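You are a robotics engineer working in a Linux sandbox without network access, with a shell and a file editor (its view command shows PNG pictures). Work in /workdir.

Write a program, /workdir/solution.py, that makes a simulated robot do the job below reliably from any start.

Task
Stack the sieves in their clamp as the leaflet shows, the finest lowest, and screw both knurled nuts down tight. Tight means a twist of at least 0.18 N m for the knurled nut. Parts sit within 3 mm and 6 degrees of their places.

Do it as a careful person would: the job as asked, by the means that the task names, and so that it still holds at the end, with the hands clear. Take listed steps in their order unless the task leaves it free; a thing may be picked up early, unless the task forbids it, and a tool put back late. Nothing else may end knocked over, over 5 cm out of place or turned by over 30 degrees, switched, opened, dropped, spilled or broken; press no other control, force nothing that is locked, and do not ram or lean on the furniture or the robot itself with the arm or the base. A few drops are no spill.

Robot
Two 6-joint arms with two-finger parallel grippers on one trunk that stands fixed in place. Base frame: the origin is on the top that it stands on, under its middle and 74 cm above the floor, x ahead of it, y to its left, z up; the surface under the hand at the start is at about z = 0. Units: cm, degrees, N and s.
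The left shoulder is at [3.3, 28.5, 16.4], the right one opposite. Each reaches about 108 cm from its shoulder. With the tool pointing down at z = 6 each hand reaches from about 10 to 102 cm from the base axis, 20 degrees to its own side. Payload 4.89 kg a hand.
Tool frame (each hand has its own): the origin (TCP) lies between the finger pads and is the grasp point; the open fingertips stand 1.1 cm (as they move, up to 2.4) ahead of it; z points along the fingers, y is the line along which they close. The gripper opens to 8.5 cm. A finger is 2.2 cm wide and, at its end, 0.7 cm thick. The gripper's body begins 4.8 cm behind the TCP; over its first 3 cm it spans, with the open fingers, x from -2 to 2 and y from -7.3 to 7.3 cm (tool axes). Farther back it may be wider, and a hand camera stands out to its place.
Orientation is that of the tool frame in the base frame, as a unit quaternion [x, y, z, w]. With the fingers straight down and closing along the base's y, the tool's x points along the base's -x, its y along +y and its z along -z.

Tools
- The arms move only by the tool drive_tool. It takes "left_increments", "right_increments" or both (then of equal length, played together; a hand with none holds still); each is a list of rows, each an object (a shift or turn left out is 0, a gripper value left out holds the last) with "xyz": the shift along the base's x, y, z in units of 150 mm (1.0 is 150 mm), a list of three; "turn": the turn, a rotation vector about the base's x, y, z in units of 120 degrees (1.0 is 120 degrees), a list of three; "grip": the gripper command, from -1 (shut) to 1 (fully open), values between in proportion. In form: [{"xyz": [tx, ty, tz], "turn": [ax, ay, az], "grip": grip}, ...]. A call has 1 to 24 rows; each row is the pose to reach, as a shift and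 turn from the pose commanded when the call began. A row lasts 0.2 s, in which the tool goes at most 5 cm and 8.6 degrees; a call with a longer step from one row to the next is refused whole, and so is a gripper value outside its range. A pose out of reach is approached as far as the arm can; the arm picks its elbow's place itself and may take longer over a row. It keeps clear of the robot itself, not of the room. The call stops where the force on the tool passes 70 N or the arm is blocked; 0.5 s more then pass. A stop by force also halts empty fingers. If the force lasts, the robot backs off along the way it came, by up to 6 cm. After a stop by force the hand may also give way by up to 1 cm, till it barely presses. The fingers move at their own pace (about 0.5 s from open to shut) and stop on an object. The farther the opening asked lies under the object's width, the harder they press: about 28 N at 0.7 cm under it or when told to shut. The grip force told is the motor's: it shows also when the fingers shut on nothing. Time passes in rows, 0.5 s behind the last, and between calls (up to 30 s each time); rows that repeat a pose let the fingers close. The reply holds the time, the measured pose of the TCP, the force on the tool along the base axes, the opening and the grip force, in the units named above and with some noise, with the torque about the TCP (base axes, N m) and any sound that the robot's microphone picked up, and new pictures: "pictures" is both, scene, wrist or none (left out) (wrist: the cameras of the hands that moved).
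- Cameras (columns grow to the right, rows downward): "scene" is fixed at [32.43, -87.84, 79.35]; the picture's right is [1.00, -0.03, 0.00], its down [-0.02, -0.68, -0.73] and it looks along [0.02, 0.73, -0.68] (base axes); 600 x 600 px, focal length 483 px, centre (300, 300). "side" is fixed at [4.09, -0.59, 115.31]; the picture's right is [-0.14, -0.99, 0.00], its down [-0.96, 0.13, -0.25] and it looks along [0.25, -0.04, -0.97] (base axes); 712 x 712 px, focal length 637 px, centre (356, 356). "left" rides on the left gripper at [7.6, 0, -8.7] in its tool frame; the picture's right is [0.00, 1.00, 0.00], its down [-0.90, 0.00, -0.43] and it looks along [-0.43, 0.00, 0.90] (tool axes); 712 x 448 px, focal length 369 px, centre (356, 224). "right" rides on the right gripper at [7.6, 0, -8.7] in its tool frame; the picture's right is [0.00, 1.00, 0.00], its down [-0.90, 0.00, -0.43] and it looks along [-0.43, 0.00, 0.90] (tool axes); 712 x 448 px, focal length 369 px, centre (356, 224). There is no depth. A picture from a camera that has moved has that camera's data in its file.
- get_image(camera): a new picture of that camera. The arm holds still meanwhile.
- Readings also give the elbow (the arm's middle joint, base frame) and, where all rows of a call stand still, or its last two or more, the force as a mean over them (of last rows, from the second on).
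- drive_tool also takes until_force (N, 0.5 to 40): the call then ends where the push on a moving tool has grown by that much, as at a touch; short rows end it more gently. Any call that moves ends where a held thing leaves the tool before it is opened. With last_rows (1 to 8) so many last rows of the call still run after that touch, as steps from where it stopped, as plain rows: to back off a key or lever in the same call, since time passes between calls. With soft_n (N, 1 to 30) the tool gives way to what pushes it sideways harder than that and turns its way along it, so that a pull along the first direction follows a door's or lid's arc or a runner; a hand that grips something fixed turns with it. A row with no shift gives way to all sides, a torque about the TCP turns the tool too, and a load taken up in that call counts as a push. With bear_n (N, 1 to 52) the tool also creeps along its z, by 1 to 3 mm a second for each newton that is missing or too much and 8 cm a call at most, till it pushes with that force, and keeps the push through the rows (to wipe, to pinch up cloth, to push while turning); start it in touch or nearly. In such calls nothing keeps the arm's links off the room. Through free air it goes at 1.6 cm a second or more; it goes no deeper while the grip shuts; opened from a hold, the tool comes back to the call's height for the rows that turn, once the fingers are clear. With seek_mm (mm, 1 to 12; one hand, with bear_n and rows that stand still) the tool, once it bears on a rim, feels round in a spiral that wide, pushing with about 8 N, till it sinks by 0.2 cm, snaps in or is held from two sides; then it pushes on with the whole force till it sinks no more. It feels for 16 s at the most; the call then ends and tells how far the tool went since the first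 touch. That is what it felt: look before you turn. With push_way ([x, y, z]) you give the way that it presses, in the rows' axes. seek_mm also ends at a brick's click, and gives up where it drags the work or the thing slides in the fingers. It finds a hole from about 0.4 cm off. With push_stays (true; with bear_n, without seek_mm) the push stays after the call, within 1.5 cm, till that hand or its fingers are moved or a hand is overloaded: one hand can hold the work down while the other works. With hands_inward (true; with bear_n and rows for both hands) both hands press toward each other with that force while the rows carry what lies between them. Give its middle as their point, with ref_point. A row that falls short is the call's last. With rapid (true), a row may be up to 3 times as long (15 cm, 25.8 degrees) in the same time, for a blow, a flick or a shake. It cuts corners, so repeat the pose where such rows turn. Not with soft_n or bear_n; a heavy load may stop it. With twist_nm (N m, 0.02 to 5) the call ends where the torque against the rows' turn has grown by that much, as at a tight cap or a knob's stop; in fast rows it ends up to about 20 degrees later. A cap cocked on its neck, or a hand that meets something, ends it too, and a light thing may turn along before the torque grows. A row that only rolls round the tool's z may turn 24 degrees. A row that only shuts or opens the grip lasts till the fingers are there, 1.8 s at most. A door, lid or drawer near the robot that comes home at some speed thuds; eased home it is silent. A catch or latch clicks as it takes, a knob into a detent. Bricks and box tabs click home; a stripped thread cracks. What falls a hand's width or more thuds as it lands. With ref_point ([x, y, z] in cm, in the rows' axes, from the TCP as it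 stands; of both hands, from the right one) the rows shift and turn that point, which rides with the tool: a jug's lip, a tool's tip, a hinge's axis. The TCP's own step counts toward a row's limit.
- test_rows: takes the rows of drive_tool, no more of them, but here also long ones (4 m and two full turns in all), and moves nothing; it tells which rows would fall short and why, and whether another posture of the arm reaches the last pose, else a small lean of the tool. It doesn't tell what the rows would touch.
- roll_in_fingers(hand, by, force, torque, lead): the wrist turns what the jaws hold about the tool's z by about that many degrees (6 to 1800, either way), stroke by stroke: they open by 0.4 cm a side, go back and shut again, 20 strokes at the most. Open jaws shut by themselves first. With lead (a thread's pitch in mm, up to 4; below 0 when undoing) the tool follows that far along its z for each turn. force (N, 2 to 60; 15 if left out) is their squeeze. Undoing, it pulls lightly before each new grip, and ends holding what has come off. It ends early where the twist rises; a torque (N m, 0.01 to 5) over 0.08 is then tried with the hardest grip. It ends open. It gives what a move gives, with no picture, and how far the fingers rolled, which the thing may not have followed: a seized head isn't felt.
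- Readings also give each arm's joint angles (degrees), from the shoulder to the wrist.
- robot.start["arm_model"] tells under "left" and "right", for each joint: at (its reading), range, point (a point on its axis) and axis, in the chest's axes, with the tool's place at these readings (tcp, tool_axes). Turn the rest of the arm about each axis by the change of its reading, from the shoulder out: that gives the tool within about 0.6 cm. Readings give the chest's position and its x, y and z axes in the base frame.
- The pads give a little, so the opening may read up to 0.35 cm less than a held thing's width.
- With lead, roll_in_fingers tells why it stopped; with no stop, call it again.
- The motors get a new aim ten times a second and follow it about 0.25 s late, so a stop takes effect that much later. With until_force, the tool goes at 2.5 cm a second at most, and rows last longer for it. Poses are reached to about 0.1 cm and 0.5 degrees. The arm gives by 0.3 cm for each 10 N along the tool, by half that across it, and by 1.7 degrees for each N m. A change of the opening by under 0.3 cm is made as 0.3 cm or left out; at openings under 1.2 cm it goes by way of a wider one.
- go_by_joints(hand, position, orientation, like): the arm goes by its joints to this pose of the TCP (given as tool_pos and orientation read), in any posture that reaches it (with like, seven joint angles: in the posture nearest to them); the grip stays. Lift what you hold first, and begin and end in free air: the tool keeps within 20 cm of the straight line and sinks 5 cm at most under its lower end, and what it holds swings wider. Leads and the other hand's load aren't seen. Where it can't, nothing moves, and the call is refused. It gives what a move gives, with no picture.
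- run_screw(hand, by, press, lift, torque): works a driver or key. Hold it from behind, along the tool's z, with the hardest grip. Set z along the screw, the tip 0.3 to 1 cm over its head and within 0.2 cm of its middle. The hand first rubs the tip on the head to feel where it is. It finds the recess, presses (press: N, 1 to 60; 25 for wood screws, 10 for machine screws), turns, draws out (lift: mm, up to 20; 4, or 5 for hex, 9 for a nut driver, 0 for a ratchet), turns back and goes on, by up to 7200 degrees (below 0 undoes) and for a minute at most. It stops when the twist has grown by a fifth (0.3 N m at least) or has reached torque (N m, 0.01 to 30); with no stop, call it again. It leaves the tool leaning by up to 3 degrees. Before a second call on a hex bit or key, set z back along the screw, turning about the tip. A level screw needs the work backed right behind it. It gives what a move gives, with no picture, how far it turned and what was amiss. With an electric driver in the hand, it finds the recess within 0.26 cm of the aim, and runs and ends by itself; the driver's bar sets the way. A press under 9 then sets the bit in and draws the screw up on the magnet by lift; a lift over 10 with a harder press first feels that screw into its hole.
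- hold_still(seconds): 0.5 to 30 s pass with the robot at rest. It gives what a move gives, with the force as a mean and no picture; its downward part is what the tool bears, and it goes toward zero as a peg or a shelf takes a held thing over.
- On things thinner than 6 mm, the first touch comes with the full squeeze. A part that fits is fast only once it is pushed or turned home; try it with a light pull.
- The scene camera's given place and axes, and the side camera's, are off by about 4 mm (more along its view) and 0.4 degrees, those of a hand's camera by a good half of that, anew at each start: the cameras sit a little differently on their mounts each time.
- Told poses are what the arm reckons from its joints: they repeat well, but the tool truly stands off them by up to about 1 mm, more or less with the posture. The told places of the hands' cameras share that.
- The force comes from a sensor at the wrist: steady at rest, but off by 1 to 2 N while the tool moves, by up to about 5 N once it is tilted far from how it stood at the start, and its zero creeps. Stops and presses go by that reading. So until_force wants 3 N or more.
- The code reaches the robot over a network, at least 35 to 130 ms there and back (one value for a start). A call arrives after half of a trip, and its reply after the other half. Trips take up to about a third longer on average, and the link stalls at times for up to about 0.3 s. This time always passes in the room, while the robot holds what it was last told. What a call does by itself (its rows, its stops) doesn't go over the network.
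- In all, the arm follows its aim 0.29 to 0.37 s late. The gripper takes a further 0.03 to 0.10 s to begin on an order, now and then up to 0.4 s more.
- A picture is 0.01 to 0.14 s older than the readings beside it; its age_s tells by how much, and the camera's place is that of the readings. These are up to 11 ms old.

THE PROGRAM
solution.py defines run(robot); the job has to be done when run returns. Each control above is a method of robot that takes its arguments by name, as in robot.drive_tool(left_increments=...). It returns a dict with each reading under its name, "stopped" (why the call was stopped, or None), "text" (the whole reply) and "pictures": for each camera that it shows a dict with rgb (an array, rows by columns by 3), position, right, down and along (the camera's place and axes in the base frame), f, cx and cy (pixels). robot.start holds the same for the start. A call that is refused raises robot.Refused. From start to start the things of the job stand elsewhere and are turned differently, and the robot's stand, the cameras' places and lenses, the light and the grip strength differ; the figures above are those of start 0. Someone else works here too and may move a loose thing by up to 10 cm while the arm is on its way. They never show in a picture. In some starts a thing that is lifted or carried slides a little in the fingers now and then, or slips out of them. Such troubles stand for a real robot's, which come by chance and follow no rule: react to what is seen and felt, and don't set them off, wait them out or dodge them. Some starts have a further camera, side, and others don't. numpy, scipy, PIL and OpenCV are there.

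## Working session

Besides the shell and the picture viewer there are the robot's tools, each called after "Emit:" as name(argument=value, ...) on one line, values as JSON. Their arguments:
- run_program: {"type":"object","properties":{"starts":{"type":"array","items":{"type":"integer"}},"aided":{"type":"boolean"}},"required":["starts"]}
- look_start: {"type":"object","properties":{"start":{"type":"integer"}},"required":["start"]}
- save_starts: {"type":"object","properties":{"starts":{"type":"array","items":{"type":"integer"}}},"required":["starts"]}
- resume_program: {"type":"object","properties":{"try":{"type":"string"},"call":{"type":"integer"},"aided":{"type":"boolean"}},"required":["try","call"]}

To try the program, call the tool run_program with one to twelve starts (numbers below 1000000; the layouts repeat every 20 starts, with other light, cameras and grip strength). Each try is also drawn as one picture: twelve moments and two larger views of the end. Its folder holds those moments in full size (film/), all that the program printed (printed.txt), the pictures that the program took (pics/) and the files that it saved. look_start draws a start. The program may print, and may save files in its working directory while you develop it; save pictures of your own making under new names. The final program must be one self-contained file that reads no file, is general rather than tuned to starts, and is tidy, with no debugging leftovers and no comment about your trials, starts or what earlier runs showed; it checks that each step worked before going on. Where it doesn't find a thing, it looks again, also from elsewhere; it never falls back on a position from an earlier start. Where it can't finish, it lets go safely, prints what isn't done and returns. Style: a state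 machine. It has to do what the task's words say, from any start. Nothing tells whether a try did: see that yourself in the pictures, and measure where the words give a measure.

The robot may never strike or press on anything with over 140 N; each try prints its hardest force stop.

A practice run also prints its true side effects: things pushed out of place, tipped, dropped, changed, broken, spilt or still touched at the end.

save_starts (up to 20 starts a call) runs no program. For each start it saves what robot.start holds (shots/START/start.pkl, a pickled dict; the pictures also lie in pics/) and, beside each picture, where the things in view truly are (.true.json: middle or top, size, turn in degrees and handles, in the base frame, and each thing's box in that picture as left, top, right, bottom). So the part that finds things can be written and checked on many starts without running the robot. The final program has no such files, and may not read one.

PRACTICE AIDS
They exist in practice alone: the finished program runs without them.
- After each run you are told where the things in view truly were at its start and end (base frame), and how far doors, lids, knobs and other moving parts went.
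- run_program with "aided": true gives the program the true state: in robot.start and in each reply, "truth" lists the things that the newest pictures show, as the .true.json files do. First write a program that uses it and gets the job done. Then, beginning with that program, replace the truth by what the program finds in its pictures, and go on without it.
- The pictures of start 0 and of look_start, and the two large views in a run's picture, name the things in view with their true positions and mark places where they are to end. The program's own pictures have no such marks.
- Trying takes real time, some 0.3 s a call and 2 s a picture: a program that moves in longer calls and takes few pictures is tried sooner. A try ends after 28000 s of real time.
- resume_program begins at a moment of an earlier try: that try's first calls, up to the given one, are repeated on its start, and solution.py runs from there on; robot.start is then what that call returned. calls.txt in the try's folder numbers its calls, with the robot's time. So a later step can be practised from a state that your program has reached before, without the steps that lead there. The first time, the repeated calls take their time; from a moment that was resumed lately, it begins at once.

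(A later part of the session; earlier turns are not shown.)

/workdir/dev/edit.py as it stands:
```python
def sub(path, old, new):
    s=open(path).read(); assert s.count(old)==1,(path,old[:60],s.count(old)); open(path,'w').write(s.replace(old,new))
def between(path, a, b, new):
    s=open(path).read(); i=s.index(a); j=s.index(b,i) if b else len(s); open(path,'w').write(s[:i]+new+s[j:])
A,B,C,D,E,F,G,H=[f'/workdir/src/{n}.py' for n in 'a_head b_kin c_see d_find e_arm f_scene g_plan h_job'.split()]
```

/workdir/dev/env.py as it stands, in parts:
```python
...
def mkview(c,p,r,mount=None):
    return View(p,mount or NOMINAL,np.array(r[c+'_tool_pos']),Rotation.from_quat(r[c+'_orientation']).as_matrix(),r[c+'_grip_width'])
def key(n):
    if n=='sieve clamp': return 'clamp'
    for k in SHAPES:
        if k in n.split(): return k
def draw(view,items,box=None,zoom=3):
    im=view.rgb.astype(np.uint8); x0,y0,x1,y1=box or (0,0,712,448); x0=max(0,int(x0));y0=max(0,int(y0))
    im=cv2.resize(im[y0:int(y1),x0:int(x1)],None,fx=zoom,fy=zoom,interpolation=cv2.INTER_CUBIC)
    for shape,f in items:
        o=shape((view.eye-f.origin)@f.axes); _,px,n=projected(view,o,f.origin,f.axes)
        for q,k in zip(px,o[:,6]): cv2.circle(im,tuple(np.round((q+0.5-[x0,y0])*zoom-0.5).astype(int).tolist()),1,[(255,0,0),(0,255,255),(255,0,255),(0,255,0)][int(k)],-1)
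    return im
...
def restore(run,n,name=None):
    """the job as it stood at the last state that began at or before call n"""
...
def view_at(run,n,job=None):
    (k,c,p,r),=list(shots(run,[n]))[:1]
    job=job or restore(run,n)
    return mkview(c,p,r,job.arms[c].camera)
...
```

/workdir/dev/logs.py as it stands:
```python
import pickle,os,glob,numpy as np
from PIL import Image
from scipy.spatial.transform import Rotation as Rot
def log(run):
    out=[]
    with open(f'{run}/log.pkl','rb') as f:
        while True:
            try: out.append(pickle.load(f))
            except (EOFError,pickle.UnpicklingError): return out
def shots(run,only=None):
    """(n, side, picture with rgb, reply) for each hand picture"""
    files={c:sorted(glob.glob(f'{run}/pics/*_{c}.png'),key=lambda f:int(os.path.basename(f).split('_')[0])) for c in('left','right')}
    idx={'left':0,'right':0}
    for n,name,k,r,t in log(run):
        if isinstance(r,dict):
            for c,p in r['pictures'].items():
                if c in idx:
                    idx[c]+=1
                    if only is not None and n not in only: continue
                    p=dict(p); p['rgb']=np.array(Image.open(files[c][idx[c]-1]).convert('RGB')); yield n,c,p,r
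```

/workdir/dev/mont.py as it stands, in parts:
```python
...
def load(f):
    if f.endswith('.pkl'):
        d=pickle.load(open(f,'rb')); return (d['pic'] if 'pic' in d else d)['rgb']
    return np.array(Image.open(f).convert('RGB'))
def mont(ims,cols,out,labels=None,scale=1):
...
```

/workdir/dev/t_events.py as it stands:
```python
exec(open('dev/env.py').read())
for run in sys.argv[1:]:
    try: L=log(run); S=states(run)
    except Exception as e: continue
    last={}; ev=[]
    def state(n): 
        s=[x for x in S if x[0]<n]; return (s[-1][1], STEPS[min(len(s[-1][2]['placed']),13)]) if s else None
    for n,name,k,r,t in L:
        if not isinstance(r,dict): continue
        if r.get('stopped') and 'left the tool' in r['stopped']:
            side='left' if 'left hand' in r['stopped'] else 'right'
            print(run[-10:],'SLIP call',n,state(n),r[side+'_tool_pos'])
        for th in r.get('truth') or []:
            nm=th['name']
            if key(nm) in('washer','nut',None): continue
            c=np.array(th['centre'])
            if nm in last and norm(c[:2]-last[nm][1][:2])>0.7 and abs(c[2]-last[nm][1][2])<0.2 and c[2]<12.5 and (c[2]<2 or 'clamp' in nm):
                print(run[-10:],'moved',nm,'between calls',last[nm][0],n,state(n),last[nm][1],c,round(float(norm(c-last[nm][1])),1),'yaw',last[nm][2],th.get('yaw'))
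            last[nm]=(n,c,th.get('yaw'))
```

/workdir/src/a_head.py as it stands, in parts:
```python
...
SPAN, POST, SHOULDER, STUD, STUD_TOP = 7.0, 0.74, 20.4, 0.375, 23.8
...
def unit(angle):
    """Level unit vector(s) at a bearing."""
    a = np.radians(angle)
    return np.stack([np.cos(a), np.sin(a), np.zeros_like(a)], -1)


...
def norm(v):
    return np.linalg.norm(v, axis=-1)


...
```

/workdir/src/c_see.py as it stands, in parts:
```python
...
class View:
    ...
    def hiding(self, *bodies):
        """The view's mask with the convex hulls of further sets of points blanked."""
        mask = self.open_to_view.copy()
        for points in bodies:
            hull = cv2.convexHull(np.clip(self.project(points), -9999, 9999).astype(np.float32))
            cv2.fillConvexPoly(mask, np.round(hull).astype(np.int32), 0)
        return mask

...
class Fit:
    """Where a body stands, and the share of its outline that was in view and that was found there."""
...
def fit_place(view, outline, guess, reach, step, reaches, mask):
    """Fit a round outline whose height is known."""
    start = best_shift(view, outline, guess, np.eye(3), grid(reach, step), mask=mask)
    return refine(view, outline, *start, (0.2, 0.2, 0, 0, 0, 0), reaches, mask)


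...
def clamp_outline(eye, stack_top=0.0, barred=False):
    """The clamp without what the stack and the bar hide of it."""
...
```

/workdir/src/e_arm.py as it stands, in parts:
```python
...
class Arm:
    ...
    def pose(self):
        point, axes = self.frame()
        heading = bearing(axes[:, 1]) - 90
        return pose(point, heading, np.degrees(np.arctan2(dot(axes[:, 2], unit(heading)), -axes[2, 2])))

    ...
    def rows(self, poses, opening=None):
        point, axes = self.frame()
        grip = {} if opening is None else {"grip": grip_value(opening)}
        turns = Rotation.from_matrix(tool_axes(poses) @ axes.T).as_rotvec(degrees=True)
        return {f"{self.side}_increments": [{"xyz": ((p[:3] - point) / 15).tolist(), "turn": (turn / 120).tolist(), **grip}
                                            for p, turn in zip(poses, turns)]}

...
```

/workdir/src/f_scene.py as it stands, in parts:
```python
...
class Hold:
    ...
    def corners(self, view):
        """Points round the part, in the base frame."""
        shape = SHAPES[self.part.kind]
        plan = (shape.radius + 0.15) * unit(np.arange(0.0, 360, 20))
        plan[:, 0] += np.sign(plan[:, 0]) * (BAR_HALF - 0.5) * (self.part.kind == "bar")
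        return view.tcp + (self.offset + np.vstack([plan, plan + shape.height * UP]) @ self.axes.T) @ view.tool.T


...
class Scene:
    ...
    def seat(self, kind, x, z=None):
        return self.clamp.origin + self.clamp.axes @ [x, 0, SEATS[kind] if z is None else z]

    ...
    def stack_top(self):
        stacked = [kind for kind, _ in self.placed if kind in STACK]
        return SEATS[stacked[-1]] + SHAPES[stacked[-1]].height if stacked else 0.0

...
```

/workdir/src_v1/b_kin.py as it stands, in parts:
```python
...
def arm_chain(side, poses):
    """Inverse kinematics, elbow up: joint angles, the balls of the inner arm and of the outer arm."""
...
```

```bash
cd /workdir; sed -n 208,345p runs/018_start55/trace.txt | grep -v measure | cut -c1-170; cd dev; python - <<'E'
from env import *
for run,lo in (('../runs/018_start55',295),('../runs/018_start43',280)):
  last=None
  for n,name,k,r,t in log(run):
    if isinstance(r,dict) and lo<n<lo+(205 if '55' in run else 30) and r['pictures']:
        side='right' if 'right' in r['pictures'] else 'left'
        if '55' in run and 335<n<400: continue
        print(run[-7:],n,side,np.array(r[side+'_tool_pos']),[(t['centre'][:2],t['yaw']) for t in r['truth'] if t['name']=='sieve clamp'],[(t['centre'],t['tilt']) for t in r['truth'] if key(t['name']) in('nut','washer') and t['centre'][2]>15 and t['centre'][1]>0])
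E
```

```text
[313 724s] APPROACH nut 
[315 727s] GRASP nut right pick [ 41.93 -10.15   2.72  25.     0.  ] place -7.0 49.88788346863457 part [ 41.93 -10.15   0.  ] None
[320 736s] CARRY nut 
[322 739s]    refit_clamp 0.46 [28.98  0.25 -0.  ] a-115.5 lean0.1 v0.62 f0.78
[322 739s] FIT_ON_STUD nut 
[324 741s]    stud_tip -7.0 None
[327 747s]    underside nut 1.04 at [32.05  6.56 26.59 50.05  0.41] stop True
[330 753s]    underside nut 1.05 at [31.9   6.52 26.6  49.54  0.21] stop True
[333 758s]    underside nut 1.05 at [32.05  6.4  26.59 50.06  0.56] stop True
[336 764s]    underside nut 1.04 at [32.01  6.7  26.59 50.06  0.35] stop True
[339 770s]    underside nut 1.03 at [32.13  6.49 26.58 49.65  0.31] stop True
[342 776s]    underside nut 1.05 at [31.93  6.46 26.6  50.05  0.15] stop True
[345 782s]    underside nut 1.04 at [31.86  6.63 26.59 49.65  0.46] stop True
[348 787s]    underside nut 1.03 at [32.17  6.43 26.58 50.16  0.46] stop True
[351 793s]    underside nut 1.03 at [32.13  6.64 26.58 49.8   0.2 ] stop True
[354 799s]    underside nut 1.04 at [31.84  6.58 26.59 49.8   0.47] stop True
[357 805s]    underside nut 1.04 at [32.04  6.39 26.59 49.8   0.3 ] stop True
[360 810s]    underside nut 1.01 at [32.02  6.75 26.56 50.31  0.2 ] stop True
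[363 816s]    underside nut 1.03 at [32.23  6.57 26.58 49.8   0.47] stop True
[366 822s]    underside nut 1.02 at [31.82  6.43 26.57 49.8   0.2 ] stop True
[369 828s]    underside nut 1.03 at [31.86  6.66 26.58 49.8   0.15] stop True
[372 834s]    underside nut 1.04 at [31.94  6.34 26.59 50.31  0.52] stop True
[375 840s]    underside nut 1.01 at [31.91  6.72 26.56 49.8   0.21] stop True
[378 846s]    underside nut 1.02 at [32.19  6.35 26.57 49.8   0.26] stop True
[381 851s]    underside nut 1.04 at [32.13  6.73 26.58 50.06  0.56] stop True
[384 857s]    underside nut 1.03 at [32.2   6.46 26.57 49.54  0.1 ] stop True
[387 863s]    underside nut 1.04 at [32.26  6.64 26.59 50.16  0.37] stop True
[390 869s]    underside nut 1.03 at [31.9   6.76 26.58 49.69  0.47] stop True
[390 869s] SCREW nut 
[391 890s]    stop: the grip shut on nothing
[392 891s]    nut z 22.77 f0.09
[393 894s]    stop: the jaws are shut, and hold nothing
[394 895s]    nut z 22.76 f0.10
[395 897s]    stop: the jaws are shut, and hold nothing
[396 898s]    nut z 22.62 f0.09
[397 901s]    stop: the jaws are shut, and hold nothing
[398 902s]    nut z 22.62 f0.09
[399 904s]    stop: the jaws are shut, and hold nothing
[400 906s]    nut z 22.63 f0.09
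[400 906s] SETBACK the nut does not come down tight
[400 906s] RECOVER nut 
[401 907s] REVISIT nut 
[404 910s] INSPECT nut 
[405 912s]    part_at_seat None
[406 914s] APPROACH nut 
[406 914s] SURVEY nut 
[416 928s]    take_stock missing [] nut:1.29
[416 928s] APPROACH nut 
[420 935s] GRASP nut left pick [35.24 16.65  2.72  0.    0.  ] place -7.0 -35.46395608186535 part [35.24 16.65  0.  ] None
[423 941s] APPROACH nut 
[425 943s] SEARCH nut 
[426 945s] APPROACH nut 
[428 947s] GRASP nut left pick [35.24 16.64  2.72  0.    0.  ] place -7.0 -35.46395608186535 part [35.24 16.64  0.  ] None
[431 953s] APPROACH nut 
[433 955s] GRASP nut left pick [35.25 16.64  2.72  0.    0.  ] place -7.0 -35.46395608186535 part [35.25 16.64  0.  ] None
[436 961s] APPROACH nut 
[438 962s] GRASP nut left pick [35.11 16.62  2.72  0.    0.  ] place -7.0 -35.46395608186535 part [35.11 16.62  0.  ] None
[441 968s] APPROACH nut 
[443 970s] GRASP nut left pick [35.25 16.61  2.72  0.    0.  ] place -7.0 -35.46395608186535 part [35.25 16.61  0.  ] None
[446 976s] APPROACH nut 
[448 977s] GRASP nut left pick [35.22 16.62  2.72  0.    0.  ] place -7.0 -35.46395608186535 part [35.22 16.62  0.  ] None
[451 983s] APPROACH nut 
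[453 985s] SEARCH nut 
[454 987s] APPROACH nut 
[456 989s] GRASP nut left pick [35.1  16.62  2.72  0.    0.  ] place -7.0 -35.46395608186535 part [35.1  16.62  0.  ] None
[459 995s] APPROACH nut 
[461 996s] GRASP nut left pick [35.25 16.61  2.72  0.    0.  ] place -7.0 -35.46395608186535 part [35.25 16.61  0.  ] None
[464 1002s] APPROACH nut 
[466 1004s] SEARCH nut 
[467 1006s] APPROACH nut 
[469 1008s] GRASP nut left pick [35.25 16.64  2.72  0.    0.  ] place -7.0 -35.46395608186535 part [35.25 16.64  0.  ] None
[472 1014s] APPROACH nut 
[474 1016s] SEARCH nut 
[475 1018s] APPROACH nut 
[477 1020s] SEARCH nut 
[478 1022s] APPROACH nut 
[480 1024s] SEARCH nut 
[481 1026s] APPROACH nut 
[483 1028s] GRASP nut left pick [35.23 16.63  2.72  0.    0.  ] place -7.0 -35.46395608186535 part [35.23 16.63  0.  ] None
[488 1036s] CARRY nut 
[490 1040s]    refit_clamp 0.57 [28.8  -0.32  0.  ] a-115.5 lean0.0 v0.97 f0.89
[490 1040s] FIT_ON_STUD nut 
[492 1042s]    stud_tip -7.0 [-0.02  0.05  0.  ]
[495 1048s]    underside nut 0.84 at [ 31.83   6.04  26.57 -35.64   0.11] stop True
[495 1048s] SCREW nut 
[496 1069s]    stop: the grip shut on nothing
[497 1070s]    nut z 22.85 f0.24
[498 1073s]    stop: the jaws are shut, and hold nothing
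[499 1074s]    nut z 22.84 f0.19
[500 1076s]    stop: the jaws are shut, and hold nothing
[501 1077s]    nut z 22.85 f0.24
[502 1080s]    stop: the jaws are shut, and hold nothing
[503 1081s]    nut z 22.86 f0.29
[503 1081s] SETBACK the nut does not come down tight
[503 1081s] RECOVER nut 
[504 1082s] REVISIT nut 
[507 1086s] INSPECT nut 
[508 1087s]    part_at_seat None
[509 1088s] APPROACH nut 
[509 1088s] SURVEY nut 
[519 1101s]    take_stock missing ['nut'] 
[521 1104s]    take_stock missing ['nut'] 
[523 1107s]    take_stock missing ['nut'] 
[525 1110s]    take_stock missing ['nut'] 
[527 1113s]    take_stock missing ['nut'] 
[529 1116s]    take_stock missing ['nut'] 
[531 1119s]    take_stock missing ['nut'] 
[531 1119s] APPROACH nut 
[531 1119s] SURVEY nut 
[541 1132s]    take_stock missing ['nut'] 
[543 1134s]    take_stock missing ['nut'] 
start55 297 right [ 42.08 -20.62   2.71] [([28.8, -0.2], -116.0)] [([31.8, 6.1, 22.3], 0)]
start55 300 right [25.81 -6.59 29.32] [([28.8, -0.2], -116.0)] [([31.8, 6.1, 22.3], 0)]
start55 302 right [25.91 -6.55 30.56] [([28.8, -0.2], -116.0)] [([31.8, 6.1, 22.3], 0)]
start55 305 right [25.72 -6.61 26.28] [([28.8, -0.3], -115.0)] [([31.8, 6.1, 22.3], 0)]
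start55 307 right [25.73 -6.61 25.91] [([28.8, -0.3], -115.0)] [([31.8, 6.1, 22.3], 0)]
start55 309 right [25.67 -6.65 25.63] [([28.7, -0.3], -116.0)] [([31.8, 6.1, 22.3], 0)]
start55 311 right [25.68 -6.65 25.56] [([28.7, -0.3], -116.0)] [([31.8, 6.0, 22.3], 0)]
start55 312 right [25.68 -6.64 29.  ] [([28.7, -0.3], -116.0)] [([31.8, 6.0, 22.3], 0)]
start55 315 right [ 41.9  -10.06   7.78] [([28.7, -0.3], -116.0)] [([31.8, 6.0, 22.3], 0)]
start55 317 right [ 41.95 -10.16   2.67] [([28.7, -0.3], -116.0)] [([31.8, 6.0, 22.3], 0)]
start55 319 right [ 41.92 -10.15   2.75] [([28.7, -0.3], -116.0)] [([31.8, 6.0, 22.3], 0)]
start55 322 right [31.71  6.09 29.28] [([28.7, -0.3], -116.0)] [([31.8, 6.0, 22.3], 0), ([31.7, 6.2, 27.4], 0)]
start55 324 right [32.05  6.55 30.54] [([28.7, -0.3], -116.0)] [([31.8, 6.0, 22.3], 0), ([32.1, 6.6, 28.6], 0)]
start55 327 right [32.05  6.56 26.59] [([28.7, -0.3], -116.0)] [([31.8, 6.0, 22.3], 0), ([32.1, 6.6, 24.6], 0)]
start55 330 right [31.9   6.52 26.6 ] [([28.7, -0.3], -116.0)] [([31.8, 6.0, 22.3], 0), ([31.9, 6.6, 24.6], 0)]
start55 333 right [32.05  6.4  26.59] [([28.7, -0.3], -116.0)] [([31.8, 6.0, 22.3], 0), ([32.1, 6.5, 24.6], 0)]
start55 400 right [31.98  6.74 26.26] [([28.7, -0.3], -116.0)] [([31.8, 5.9, 22.3], 0)]
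start55 405 right [32.03  6.53 29.04] [([28.7, -0.3], -116.0)] [([31.8, 5.9, 22.3], 0)]
start55 408 right [ 37.96 -40.05  37.02] [([28.7, -0.3], -116.0)] [([31.8, 5.9, 22.3], 0)]
start55 410 left [37.99 25.99 37.  ] [([28.7, -0.3], -116.0)] [([31.8, 5.9, 22.3], 0)]
start55 412 left [39.98  4.04 36.96] [([28.7, -0.3], -116.0)] [([31.8, 5.9, 22.3], 0)]
start55 416 right [ 40. -18.  37.] [([28.7, -0.3], -116.0)] [([31.8, 5.9, 22.3], 0)]
start55 420 left [35.51 16.64  7.75] [([28.7, -0.3], -116.0)] [([31.8, 5.9, 22.3], 0)]
start55 422 left [35.29 16.64  2.75] [([28.7, -0.3], -116.0)] [([31.8, 5.9, 22.3], 0)]
start55 425 left [35.31 16.64  7.74] [([28.7, -0.3], -116.0)] [([31.8, 5.9, 22.3], 0)]
start55 426 left [35.27 16.63 16.96] [([28.7, -0.3], -116.0)] [([31.8, 5.9, 22.3], 0)]
start55 428 left [35.4  16.69  7.71] [([28.7, -0.3], -116.0)] [([31.8, 5.9, 22.3], 0)]
start55 430 left [35.26 16.59  2.75] [([28.7, -0.3], -116.0)] [([31.8, 5.9, 22.3], 0)]
start55 433 left [35.23 16.61  7.72] [([28.7, -0.3], -116.0)] [([31.8, 5.9, 22.3], 0)]
start55 435 left [35.32 16.66  2.76] [([28.7, -0.3], -116.0)] [([31.8, 5.9, 22.3], 0)]
start55 438 left [35.25 16.67  7.72] [([28.7, -0.3], -116.0)] [([31.8, 5.9, 22.3], 0)]
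start55 440 left [35.16 16.58  2.73] [([28.7, -0.3], -116.0)] [([31.8, 5.9, 22.3], 0)]
start55 443 left [35.14 16.56  7.68] [([28.7, -0.3], -116.0)] [([31.8, 5.9, 22.3], 0)]
start55 445 left [35.24 16.68  2.73] [([28.7, -0.3], -116.0)] [([31.8, 5.9, 22.3], 0)]
start55 448 left [35.28 16.64  7.79] [([28.7, -0.3], -116.0)] [([31.8, 5.9, 22.3], 0)]
start55 450 left [35.25 16.62  2.7 ] [([28.7, -0.3], -116.0)] [([31.8, 5.9, 22.3], 0)]
start55 453 left [35.23 16.61  7.69] [([28.7, -0.3], -116.0)] [([31.8, 5.9, 22.3], 0)]
start55 454 left [35.25 16.62 17.05] [([28.7, -0.3], -116.0)] [([31.8, 5.9, 22.3], 0)]
start55 456 left [35.23 16.63  7.72] [([28.7, -0.3], -116.0)] [([31.8, 5.9, 22.3], 0)]
start55 458 left [35.11 16.64  2.73] [([28.7, -0.3], -116.0)] [([31.8, 5.9, 22.3], 0)]
start55 461 left [35.15 16.63  7.74] [([28.7, -0.3], -116.0)] [([31.8, 5.9, 22.3], 0)]
start55 463 left [35.2  16.58  2.69] [([28.7, -0.3], -116.0)] [([31.8, 5.9, 22.3], 0)]
start55 466 left [35.27 16.57  7.7 ] [([28.7, -0.3], -116.0)] [([31.8, 5.9, 22.3], 0)]
start55 467 left [35.27 16.57 16.99] [([28.7, -0.3], -116.0)] [([31.8, 5.9, 22.3], 0)]
start55 469 left [35.38 16.62  7.76] [([28.7, -0.3], -116.0)] [([31.8, 5.9, 22.3], 0)]
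start55 471 left [35.28 16.65  2.66] [([28.7, -0.3], -116.0)] [([31.8, 5.9, 22.3], 0)]
start55 474 left [35.26 16.65  7.77] [([28.7, -0.3], -116.0)] [([31.8, 5.9, 22.3], 0)]
start55 475 left [35.23 16.64 17.01] [([28.7, -0.3], -116.0)] [([31.8, 5.9, 22.3], 0)]
start55 477 left [35.44 16.65  7.65] [([28.7, -0.3], -116.0)] [([31.8, 5.9, 22.3], 0)]
start55 478 left [35.45 16.65 17.02] [([28.7, -0.3], -116.0)] [([31.8, 5.9, 22.3], 0)]
start55 480 left [35.34 16.61  7.71] [([28.7, -0.3], -116.0)] [([31.8, 5.9, 22.3], 0)]
start55 481 left [35.4  16.61 16.99] [([28.7, -0.3], -116.0)] [([31.8, 5.9, 22.3], 0)]
start55 483 left [35.33 16.58  7.75] [([28.7, -0.3], -116.0)] [([31.8, 5.9, 22.3], 0)]
start55 485 left [35.32 16.66  2.73] [([28.7, -0.3], -116.0)] [([31.8, 5.9, 22.3], 0)]
start55 487 left [35.12 16.67  2.72] [([28.7, -0.3], -116.0)] [([31.8, 5.9, 22.3], 0)]
start55 490 left [32.02  6.5  29.33] [([28.7, -0.3], -116.0)] [([31.8, 5.9, 22.3], 0), ([32.3, 6.3, 27.4], 179)]
start55 492 left [31.84  6.03 30.78] [([28.7, -0.3], -116.0)] [([31.8, 5.9, 22.3], 0), ([32.0, 5.8, 28.8], 180)]
start55 495 left [31.83  6.04 26.57] [([28.7, -0.3], -116.0)] [([31.8, 5.9, 22.3], 0), ([32.0, 5.9, 24.6], 180)]
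start55 497 left [31.82  6.08 26.27] [([28.7, -0.3], -116.0)] [([31.8, 6.0, 22.3], 0)]
start55 499 left [31.82  6.08 26.27] [([28.7, -0.3], -116.0)] [([31.8, 6.0, 22.3], 0)]
start43 282 right [ 52.48 -33.17   7.69] [([26.5, -14.5], -126.0)] []
start43 284 right [ 52.35 -33.05   2.81] [([26.5, -14.5], -126.0)] []
start43 286 right [ 52.35 -33.02   2.7 ] [([26.5, -14.5], -126.0)] []
start43 289 right [ 22.45 -20.24  29.34] [([26.5, -14.5], -126.0)] []
start43 291 right [ 22.59 -20.05  30.44] [([26.5, -14.5], -126.0)] []
start43 294 right [ 22.39 -20.18  26.21] [([26.4, -14.5], -126.0)] []
start43 296 right [ 22.41 -20.2   25.64] [([26.4, -14.5], -126.0)] []
start43 298 right [ 22.36 -20.2   25.25] [([26.4, -14.6], -126.0)] []
start43 300 right [ 22.35 -20.25  25.2 ] [([26.4, -14.6], -126.0)] []
start43 301 right [ 22.33 -20.24  29.02] [([26.4, -14.6], -126.0)] []
start43 304 right [ 22.32 -20.25  25.51] [([26.4, -14.6], -126.0)] []
start43 307 right [ 22.29 -20.25  25.36] [([26.4, -14.6], -126.0)] []
start43 308 right [ 22.23 -20.25  29.03] [([26.4, -14.6], -126.0)] []
```

```bash
cd /workdir; python dev/t_events.py runs/018_* | cut -c1-190; grep -n "SETBACK" -B4 -A7 runs/018_start58/trace.txt | cut -c1-180; for r in runs/018_*; do echo $r $(grep -E "underside (pan|bar)" $r/trace.txt | awk '{printf "%s %s, ", $4,$5}'); done; grep -h "underside" runs/018_*/trace.txt | awk '{k=$4; v=$5; if(k!="pan"&&k!="bar"&&k!="washer"&&k!="nut"&&v>0.2) print}' | head; grep -h "part_at_seat None\|stud_tip.*None" runs/018_*/trace.txt | wc -l
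```

```text
18_start43 moved purple sieve between calls 35 36 ('approach', 'purple') [ 39.3 -39.7   1.3] [ 40.8 -41.2   1.3] 2.1 yaw -96.0 -96.0
18_start43 moved purple sieve between calls 36 37 ('approach', 'purple') [ 40.8 -41.2   1.3] [ 46.1 -46.3   1.3] 7.4 yaw -96.0 -98.0
18_start44 SLIP call 145 ('grasp', 'yellow') [24.08, -16.86, 7.99]
18_start44 moved yellow sieve between calls 144 145 ('grasp', 'yellow') [ 24.1 -16.8   1.3] [ 25.8 -19.9   1.4] 3.5 yaw -92.0 -88.0
18_start46 moved sieve lid between calls 205 206 ('grasp', 'lid') [14.  20.2  1.2] [ 8.8 15.   1.2] 7.4 yaw -96.0 -95.0
18_start55 moved sieve lid between calls 191 192 ('approach', 'lid') [24.2 33.9  1.2] [15.  32.9  1.2] 9.3 yaw -123.0 -135.0
18_start58 SLIP call 359 ('carry', 'nut') [35.33, -23.8, 29.31]
18_start59 moved red sieve between calls 182 183 ('approach', 'red') [ 11.2 -24.1   1.3] [ 17.7 -24.1   1.3] 6.5 yaw -58.0 -68.0
65-[97 170s] APPROACH green 
66-[101 177s] APPROACH green 
67-[103 183s] APPROACH green 
68-[104 183s]    test: left hand would fall short: row 4, 5, 6, 7 (row 4: joint 6 at its end (1 is at the shoulder); short by 0.2 cm and 112.0 degrees; another posture of th
69:[104 183s] SETBACK the left arm has no free way
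70-[104 183s] RECOVER green 
71-[105 185s] APPROACH green 
72-[106 185s]    test: left hand would fall short: row 4, 5 (row 4: joint 6 at its end (1 is at the shoulder); short by 0.1 cm and 84.0 degrees; another posture of the arm r
73:[106 185s] SETBACK the left arm has no free way
74-[106 185s] RECOVER green 
75-[107 186s] APPROACH green 
76-[108 186s]    test: left hand would fall short: row 4, 5 (row 4: joint 6 at its end (1 is at the shoulder); short by 0.2 cm and 104.0 degrees; another posture of the arm 
77:[108 186s] SETBACK the left arm has no free way
78-[108 186s] RECOVER green 
79-[109 188s] APPROACH green 
80-[111 190s] GRASP green left pick [ 20.65   9.42   2.99 120.     0.  ] place 0.0 -54.29846493156798 part [20.65  9.42  0.  ] None
81-[116 198s] SET_ASIDE green 
82-[118 201s]    measure [-0.03  0.    2.99] tilt 0.1 a None
83-[122 209s] APPROACH green 
84-[126 218s] APPROACH green 
--
221-[350 606s] APPROACH nut 
222-[352 610s] GRASP nut right pick [ 43.67 -33.51   2.72  25.     0.  ] place 7.0 25.61381745114828 part [ 43.67 -33.51   0.  ] None
223-[357 619s] CARRY nut 
224-[359 621s]    stop: stopped in row 10 (right hand): the held thing left the tool; the commanded pose is now th
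225:[359 621s] SETBACK the right arm was stopped: stopped in row 10 (right hand): the held thing left the tool; the commanded pose is now the measured one
226-[359 621s] RECOVER nut 
227-[361 623s] APPROACH nut 
228-[363 626s] APPROACH nut 
229-[365 631s] GRASP nut right pick [ 40.65 -29.67   2.72 295.     0.  ] place 7.0 25.61381745114828 part [ 40.65 -29.67   0.  ] None
230-[370 639s] CARRY nut 
231-[372 644s]    measure [-0.02  0.    2.75] tilt -0.3 a None
232-[372 644s]    refit_clamp 0.06 [28.72 -9.96 -0.  ] a-84.3 lean0.1 v0.95 f0.77
runs/018_start42 pan 0.44, pan 0.05, bar 2.84, bar 0.13,
runs/018_start43 pan 0.48, pan 0.09, bar 2.84, bar 0.02,
runs/018_start44 pan 0.42, pan 0.02, bar 2.85, bar 2.38, bar 0.29,
runs/018_start45 pan 0.49, pan 0.03, bar 2.90, bar -0.00,
runs/018_start46 pan 0.39, pan 0.02, bar 3.40, bar 3.43, bar 3.42, bar 3.40, bar 2.93, bar 0.48, bar 0.11,
runs/018_start47 pan 0.45, pan 0.00, bar 3.00, bar 0.48, bar 0.12,
runs/018_start50 pan 0.53, pan 0.03, bar 2.93, bar 0.14,
runs/018_start52 pan 0.47, pan 0.04, bar 3.13, bar 3.06, bar 2.91, bar 0.68, bar 0.33, bar 0.30,
runs/018_start55 pan 0.54, pan 0.17, bar 2.84, bar 0.01,
runs/018_start56 pan 0.45, pan 0.00, bar 2.87, bar 0.02,
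runs/018_start58 pan 0.49, pan 0.01, bar 2.84, bar 0.39, bar 0.15,
runs/018_start59 pan -0.01, bar 2.89, bar 0.01,
[51 91s]    underside purple 0.44 at [ 26.58 -14.37   7.34   3.55   0.11] stop True
[131 227s]    underside green 0.56 at [28.25 -1.37 13.42 30.6  -0.64] stop True
4
```

```bash
cd /workdir/dev; python - <<'E'
from env import *
run='../runs/018_start58'
for n,name,k,r,t in log(run):
    if 97<=n<=111:
        if 'time_s' in r:
            job=restore(run,97); job.link.readings=r; a=job.arms['left']; print(n,name,a.pose(),r['left_joint angles'],arm_chain('left',a.pose()[None])[0])
        else: print(n,name,[np.r_[np.array(x['xyz'])*15,x['turn'][2]*120].round(1).tolist() for x in k.get('left_increments',[])],r['text'][:400])
E
```

```text
97 drive_tool [46.09 54.96 36.96  0.11 -0.11] [-36.5, -12.3, 0.0, 97.5, 85.0, 89.9, -36.4] [[-36.42 -12.32  97.56  85.14  90.07 -36.3 ]]
98 test_rows [] every row is in reach
99 drive_tool [46.1  54.95 36.96  0.11 -0.11] [-36.5, -12.3, 0.0, 97.5, 85.0, 89.9, -36.4] [[-36.4  -12.31  97.55  85.15  90.07 -36.28]]
100 test_rows [[-12.8, -22.8, -14.5, -37.6], [-25.5, -45.5, -29.0, -75.1], [-25.5, -45.5, -34.0, -75.1]] every row is in reach
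101 drive_tool [ 20.55   9.44   8.03 -75.05  -0.21] [44.0, -8.1, 0.0, 140.1, 132.0, 90.3, -31.0] [[ 43.93  -8.12 140.09 131.79  90.11 -31.12]]
102 test_rows [[0.0, 0.0, -0.0, 48.3], [0.0, 0.0, -0.0, 96.7], [0.1, 0.0, -0.0, 145.0], [0.1, 0.0, -5.0, 145.0]] every row is in reach
103 drive_tool [20.62  9.43  7.98 69.89  0.47] [44.2, -8.0, 0.0, 140.2, 132.3, 90.6, 114.0] [[ 44.09  -7.9  140.   131.92  90.43 113.98]]
104 test_rows [[-0.0, -0.0, 0.0, -46.6], [-0.0, -0.0, 0.0, -93.3], [-0.0, -0.0, 0.0, -139.9], [-0.0, -0.0, 0.0, 173.4], [-0.0, -0.0, 0.0, 126.8], [-0.0, -0.0, 0.0, 80.1], [-0.0, -0.0, -5.0, 80.1]] left hand would fall short: row 4, 5, 6, 7 (row 4: joint 6 at its end (1 is at the shoulder); short by 0.2 cm and 112.0 degrees; another posture of the arm reaches the last pose)
105 drive_tool [20.6   9.46  9.03 69.89  0.07] [43.8, -9.5, 0.0, 139.3, 129.6, 90.1, 113.7] [[ 43.81  -9.56 139.33 129.74  90.06 113.7 ]]
106 test_rows [[0.0, -0.0, -0.3, -53.7], [0.0, -0.0, -0.5, -107.4], [0.0, -0.0, -0.8, -161.2], [0.0, -0.1, -1.0, 145.1], [0.0, -0.1, -6.0, 145.1]] left hand would fall short: row 4, 5 (row 4: joint 6 at its end (1 is at the shoulder); short by 0.1 cm and 84.0 degrees; another posture of the arm reaches the last pose)
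107 drive_tool [20.6   9.47  9.02 69.89  0.07] [43.8, -9.5, 0.0, 139.3, 129.6, 90.1, 113.7] [[ 43.8   -9.56 139.35 129.76  90.06 113.69]]
108 test_rows [[0.0, -0.0, -0.3, -48.7], [0.0, -0.0, -0.5, -97.4], [0.0, -0.1, -0.8, -146.2], [0.0, -0.1, -1.0, 165.1], [0.0, -0.1, -6.0, 165.1]] left hand would fall short: row 4, 5 (row 4: joint 6 at its end (1 is at the shoulder); short by 0.2 cm and 104.0 degrees; another posture of the arm reaches the last pose)
109 drive_tool [20.6   9.47  9.02 69.89  0.07] [43.8, -9.5, 0.0, 139.3, 129.6, 90.1, 113.7] [[ 43.8   -9.56 139.35 129.76  90.06 113.69]]
110 test_rows [[0.0, -0.1, -1.0, 50.1], [0.0, -0.1, -6.0, 50.1]] every row is in reach
111 drive_tool [  20.65    9.41    7.91 -239.85    0.06] [43.9, -7.9, 0.0, 140.2, 132.3, 90.1, 164.1] [[ 43.78  -7.91 140.2  132.23  90.02 163.94]]
```

```bash
cd /workdir/dev; python - <<'E'
exec(open('edit.py').read())
sub(E,'''        return {f"{self.side}_increments": [{"xyz"''','''        for before, turn in zip(turns, turns[1:]):
            if norm(turn - before) > 180:
                turn *= 1 - 360 / norm(turn)
        return {f"{self.side}_increments": [{"xyz"''')
E
cat > t_x.py <<'E'
from env import *
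run='../runs/018_start55'
job=restore(run,322,'fit_on_stud'); sc=job.scene
v=view_at(run,322,job); ims=[draw(v,[(lambda e:clamp_outline(e,sc.stack_top(),True),sc.clamp)],None,1.3)]
v=view_at(run,324,job); ims.append(draw(v,[(tip_outline,Fit(sc.seat('bar',-7,STUD_TOP),np.eye(3)))],None,1.3))
run='../runs/018_start43'
job=restore(run,289,'fit_on_stud'); sc=job.scene
v=view_at(run,289,job); ims+=[draw(v,[(lambda e:clamp_outline(e,sc.stack_top(),True),sc.clamp)],None,1.3)]
run='../runs/018_start55'
job=restore(run,420); v=view_at(run,420,job); ims.append(draw(v,[],None,1.3))
mont(ims,2,'/workdir/pics/m.png')
E
python t_x.py; grep -h refit_clamp ../runs/018_*/trace.txt | awk '$4>0.2' | head -20
```

```text
[337 729s]    refit_clamp 0.26 [24.62 -9.8  -0.  ] a-115.1 lean0.1 v0.63 f0.72
[289 507s]    refit_clamp 0.21 [ 26.67 -14.33   0.  ] a-125.5 lean0.1 v0.67 f0.72
[271 466s]    refit_clamp 0.22 [28.41 -1.3   0.  ] a-94.3 lean0.1 v0.76 f0.78
[317 729s]    refit_clamp 0.21 [ 28.52 -19.56  -0.  ] a-72.0 lean0.0 v0.99 f0.75
[322 739s]    refit_clamp 0.46 [28.98  0.25 -0.  ] a-115.5 lean0.1 v0.62 f0.78
[490 1040s]    refit_clamp 0.57 [28.8  -0.32  0.  ] a-115.5 lean0.0 v0.97 f0.89
```

View /workdir/pics/m.png

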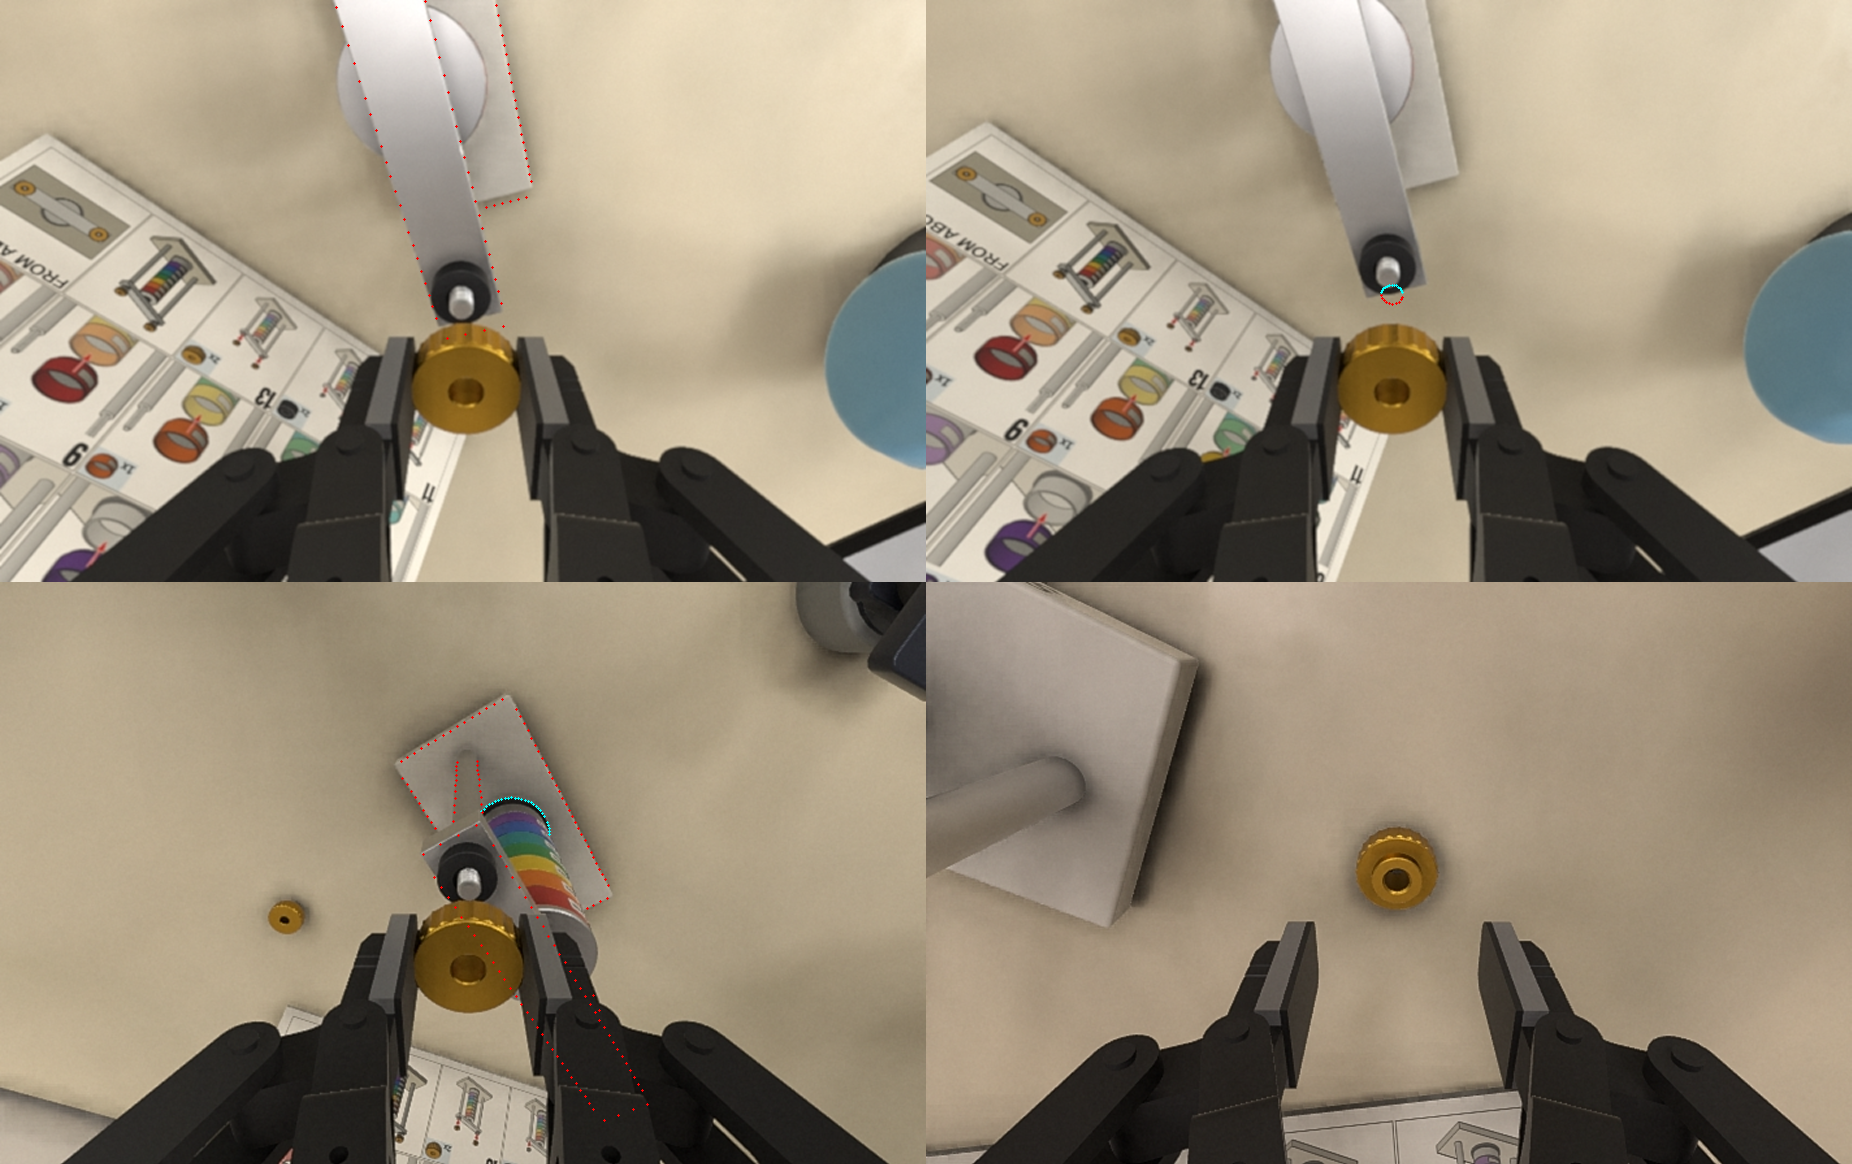

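```bash
cd /workdir/dev; cat > t_tip.py <<'E'
from env import *
import re
rng=np.random.default_rng(0); R=[]
for run in sorted(glob.glob('../runs/018_*')+glob.glob('../runs/014_*')):
    ns={int(m.group(1)):float(m.group(2)) for l in open(run+'/trace.txt') if (m:=re.match(r'\[(\d+) .*stud_tip (\S+)',l))}
    for n,c,p,r in shots(run,set(ns)):
        job=restore(run,n-1); v=mkview(c,p,r,job.arms[c].camera); x=ns[n]; sc=job.scene; load=job.arms[c].load
        cl=[t for t in r['truth'] if t['name']=='sieve clamp'][0]; mask=v.hiding(load.corners(v))
        g=sc.seat('bar',x,STUD_TOP); f0=fit_place(v,tip_outline,g,0.3,0.03,(1.5,1,1),mask)
        g2=g+0.6*unit(rng.uniform(0,360)); f1=fit_place(v,tip_outline,g2,0.3,0.03,(1.5,1,1),mask); f2=fit_place(v,tip_outline,g,0.9,0.04,(1.5,1,1),mask)
        R.append((f0.found,f0.in_view,f1.found,f2.found,norm(f2.origin-f0.origin)))
        if f0.found<0.55 or f1.found>0.45 or norm(f2.origin-f0.origin)>0.06: print(run[-11:],n,load.part.kind,np.array(R[-1]),f0.origin-g,f2.origin-g)
R=np.array(R); print(len(R),np.quantile(R,[0,0.05,0.5,0.95,1],axis=0))
E
python t_tip.py
```

```text
014_start40 422 bar [0.7  1.   0.12 0.92 0.65] [ 0.09 -0.01  0.  ] [ 0.65 -0.32  0.  ]
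014_start40 424 bar [0.52 1.   0.22 0.52 0.01] [ 0.03 -0.02  0.  ] [ 0.03 -0.03  0.  ]
014_start40 426 bar [0.78 1.   0.58 0.78 0.  ] [ 0.04 -0.04  0.  ] [ 0.04 -0.04  0.  ]
014_start40 446 washer [0.7  1.   0.48 0.57 0.85] [-0.08 -0.02  0.  ] [-0.79 -0.48  0.  ]
014_start40 467 washer [0.75 1.   0.53 0.62 0.01] [-0.08  0.06  0.  ] [-0.07  0.07  0.  ]
014_start41 480 bar [0.62 1.   0.13 0.46 0.46] [0.2  0.05 0.  ] [0.64 0.16 0.  ]
014_start41 484 bar [0.54 1.   0.29 0.42 0.76] [0.14 0.05 0.  ] [0.84 0.34 0.  ]
014_start41 533 washer [0.54 1.   0.09 0.48 0.77] [-0.1  -0.06  0.  ] [-0.41 -0.77  0.  ]
014_start49 253 bar [0.58 1.   0.13 0.54 0.56] [0.12 0.01 0.  ] [0.67 0.1  0.  ]
014_start49 255 bar [0.62 1.   0.2  0.58 0.35] [0.18 0.12 0.  ] [0.53 0.18 0.  ]
014_start49 285 washer [0.52 1.   0.38 0.52 0.01] [-0.07 -0.15  0.  ] [-0.07 -0.15  0.  ]
014_start49 317 washer [0.5  1.   0.29 0.28 0.66] [ 0.   -0.06  0.  ] [ 0.09 -0.71  0.  ]
014_start51 360 bar [0.57 1.   0.12 0.52 0.55] [0.14 0.08 0.  ] [0.65 0.31 0.  ]
014_start51 364 bar [0.54 1.   0.26 0.42 0.53] [0.04 0.06 0.  ] [0.54 0.24 0.  ]
014_start51 388 washer [0.3  1.   0.08 0.52 0.71] [-0.05 -0.17  0.  ] [ 0.06 -0.87  0.  ]
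014_start51 443 nut [0.83 1.   0.83 0.78 0.01] [-0.11 -0.18  0.  ] [-0.1  -0.18  0.  ]
014_start53 335 bar [1. 1. 1. 1. 0.] [-0.31  0.09  0.  ] [-0.31  0.09  0.  ]
014_start53 337 bar [0.48 1.   0.5  0.57 0.16] [ 0.28 -0.06  0.  ] [ 0.44 -0.05  0.  ]
014_start53 339 bar [0.52 1.   0.39 0.56 0.  ] [0.02 0.05 0.  ] [0.02 0.05 0.  ]
014_start53 341 bar [0.83 1.   0.2  0.71 0.85] [0.04 0.06 0.  ] [ 0.86 -0.13  0.  ]
014_start53 374 washer [0.57 1.   0.46 0.52 0.07] [0.08 0.1  0.  ] [0.09 0.03 0.  ]
014_start53 393 washer [0.46 1.   0.46 0.42 0.83] [0.03 0.05 0.  ] [-0.05 -0.78  0.  ]
014_start53 437 nut [0.79 1.   0.53 0.79 0.  ] [-0.08  0.1   0.  ] [-0.08  0.1   0.  ]
018_start42 234 bar [0.74 1.   0.33 0.5  0.62] [ 0.05 -0.04  0.  ] [ 0.61 -0.31  0.  ]
018_start42 238 bar [0.83 1.   0.26 0.42 0.66] [-0.01 -0.01  0.  ] [ 0.54 -0.38  0.  ]
018_start42 260 washer [0.88 1.   0.58 0.88 0.01] [0.01 0.07 0.  ] [0.   0.07 0.  ]
018_start42 298 washer [0.56 1.   0.42 0.39 0.73] [-0.07 -0.06  0.  ] [-0.11 -0.79  0.  ]
018_start43 223 bar [0.78 1.   0.38 0.71 0.94] [ 0.01 -0.04  0.  ] [0.5  0.76 0.  ]
018_start43 227 bar [0.83 1.   0.5  0.83 0.  ] [-0.   -0.04  0.  ] [-0.   -0.04  0.  ]
018_start43 291 nut [0.78 1.   0.56 0.78 0.01] [-0.16 -0.13  0.  ] [-0.17 -0.13  0.  ]
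018_start44 271 bar [0.5  1.   0.29 0.54 0.56] [-0.05  0.03  0.  ] [0.46 0.25 0.  ]
018_start44 273 bar [0.96 1.   0.54 0.96 0.  ] [-0.14  0.03  0.  ] [-0.14  0.04  0.  ]
018_start44 275 bar [0.57 1.   0.12 0.52 0.33] [0.2  0.11 0.  ] [0.51 0.2  0.  ]
018_start45 245 bar [0.35 1.   0.46 0.48 0.6 ] [ 0.31 -0.04  0.  ] [0.79 0.3  0.  ]
018_start45 249 bar [0.57 1.   0.29 0.48 0.52] [0.05 0.03 0.  ] [0.51 0.27 0.  ]
018_start45 273 washer [0.48 1.   0.22 0.44 0.71] [-0.03 -0.01  0.  ] [ 0.09 -0.72  0.  ]
018_start46 237 bar [0.64 1.   0.13 0.54 0.39] [0.2  0.11 0.  ] [0.58 0.2  0.  ]
018_start46 239 bar [0.64 1.   0.54 0.5  0.36] [0.27 0.11 0.  ] [0.62 0.21 0.  ]
018_start46 241 bar [0.84 1.   0.46 0.8  0.  ] [-0.03  0.04  0.  ] [-0.03  0.05  0.  ]
018_start46 279 washer [0.48 1.   0.2  0.52 0.08] [-0.08 -0.1   0.  ] [-0.03 -0.16  0.  ]
018_start46 311 washer [0.5  1.   0.54 0.5  0.  ] [-0.08 -0.09  0.  ] [-0.08 -0.09  0.  ]
018_start47 239 bar [0.58 1.   0.54 0.58 0.54] [0.07 0.07 0.  ] [0.48 0.42 0.  ]
018_start47 243 bar [0.58 1.   0.17 0.58 0.55] [0.01 0.03 0.  ] [0.42 0.41 0.  ]
018_start47 269 washer [0.61 1.   0.48 0.61 0.  ] [-0.06 -0.01  0.  ] [-0.06 -0.01  0.  ]
018_start50 229 bar [0.88 1.   0.46 0.92 0.  ] [-0.24 -0.07  0.  ] [-0.24 -0.07  0.  ]
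018_start50 233 bar [0.52 1.   0.33 0.52 0.  ] [-0.03 -0.02  0.  ] [-0.03 -0.02  0.  ]
018_start50 235 bar [0.61 1.   0.38 0.58 0.88] [-0.    0.04  0.  ] [0.88 0.06 0.  ]
018_start52 245 bar [0.52 1.   0.17 0.52 0.57] [0.09 0.05 0.  ] [0.59 0.32 0.  ]
018_start52 249 bar [0.57 1.   0.32 0.48 0.49] [0.02 0.05 0.  ] [0.45 0.28 0.  ]
018_start52 283 washer [0.54 1.   0.12 0.54 0.07] [-0.07 -0.05  0.  ] [-0.06 -0.12  0.  ]
018_start52 325 nut [0.79 1.   0.5  0.79 0.  ] [-0.06 -0.07  0.  ] [-0.06 -0.06  0.  ]
018_start55 232 bar [0.52 1.   0.21 0.57 0.29] [0.07 0.   0.  ] [0.36 0.06 0.  ]
018_start55 238 bar [0.88 1.   0.54 0.88 0.  ] [0.02 0.03 0.  ] [0.02 0.03 0.  ]
018_start55 260 washer [0.39 1.   0.39 0.46 0.71] [ 0.02 -0.13  0.  ] [-0.42 -0.69  0.  ]
018_start55 281 washer [0.84 1.   0.56 0.72 0.93] [-0.01  0.02  0.  ] [-0.79  0.52  0.  ]
018_start55 302 nut [0.78 1.   0.57 0.78 0.  ] [-0.13 -0.12  0.  ] [-0.13 -0.12  0.  ]
018_start55 324 nut [0.08 1.   0.   0.74 0.67] [-0.28  0.06  0.  ] [-0.3  -0.61  0.  ]
018_start56 256 bar [0.79 1.   0.54 0.79 0.  ] [-0.03 -0.01  0.  ] [-0.03 -0.01  0.  ]
018_start56 260 bar [0.75 1.   0.54 0.54 0.88] [-0.04 -0.    0.  ] [ 0.85 -0.01  0.  ]
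018_start56 280 washer [0.74 1.   0.52 0.74 0.  ] [-0.05 -0.02  0.  ] [-0.05 -0.02  0.  ]
018_start58 280 bar [0.62 1.   0.22 0.42 0.62] [0.1  0.03 0.  ] [0.6 0.4 0. ]
018_start58 284 bar [0.54 1.   0.13 0.42 0.58] [0.03 0.05 0.  ] [0.49 0.4  0.  ]
018_start58 286 bar [0.78 1.   0.52 0.52 0.9 ] [-0.02  0.04  0.  ] [-0.87  0.35  0.  ]
018_start58 342 washer [0.65 1.   0.52 0.78 0.01] [-0.05  0.02  0.  ] [-0.04  0.02  0.  ]
018_start59 255 bar [0.46 1.   0.22 0.58 0.48] [0.19 0.08 0.  ] [0.51 0.45 0.  ]
018_start59 259 bar [0.42 1.   0.54 0.46 0.49] [0.07 0.08 0.  ] [0.38 0.46 0.  ]
018_start59 283 washer [0.67 1.   0.38 0.5  0.06] [-0.12 -0.1   0.  ] [-0.14 -0.04  0.  ]
018_start59 304 washer [0.92 1.   0.52 0.92 0.  ] [-0.07  0.12  0.  ] [-0.07  0.12  0.  ]
134 [[0.08 1.   0.   0.28 0.  ]
 [0.47 1.   0.09 0.42 0.  ]
 [0.75 1.   0.3  0.75 0.01]
 [0.96 1.   0.55 0.96 0.84]
 [1.   1.   1.   1.   0.94]]
```

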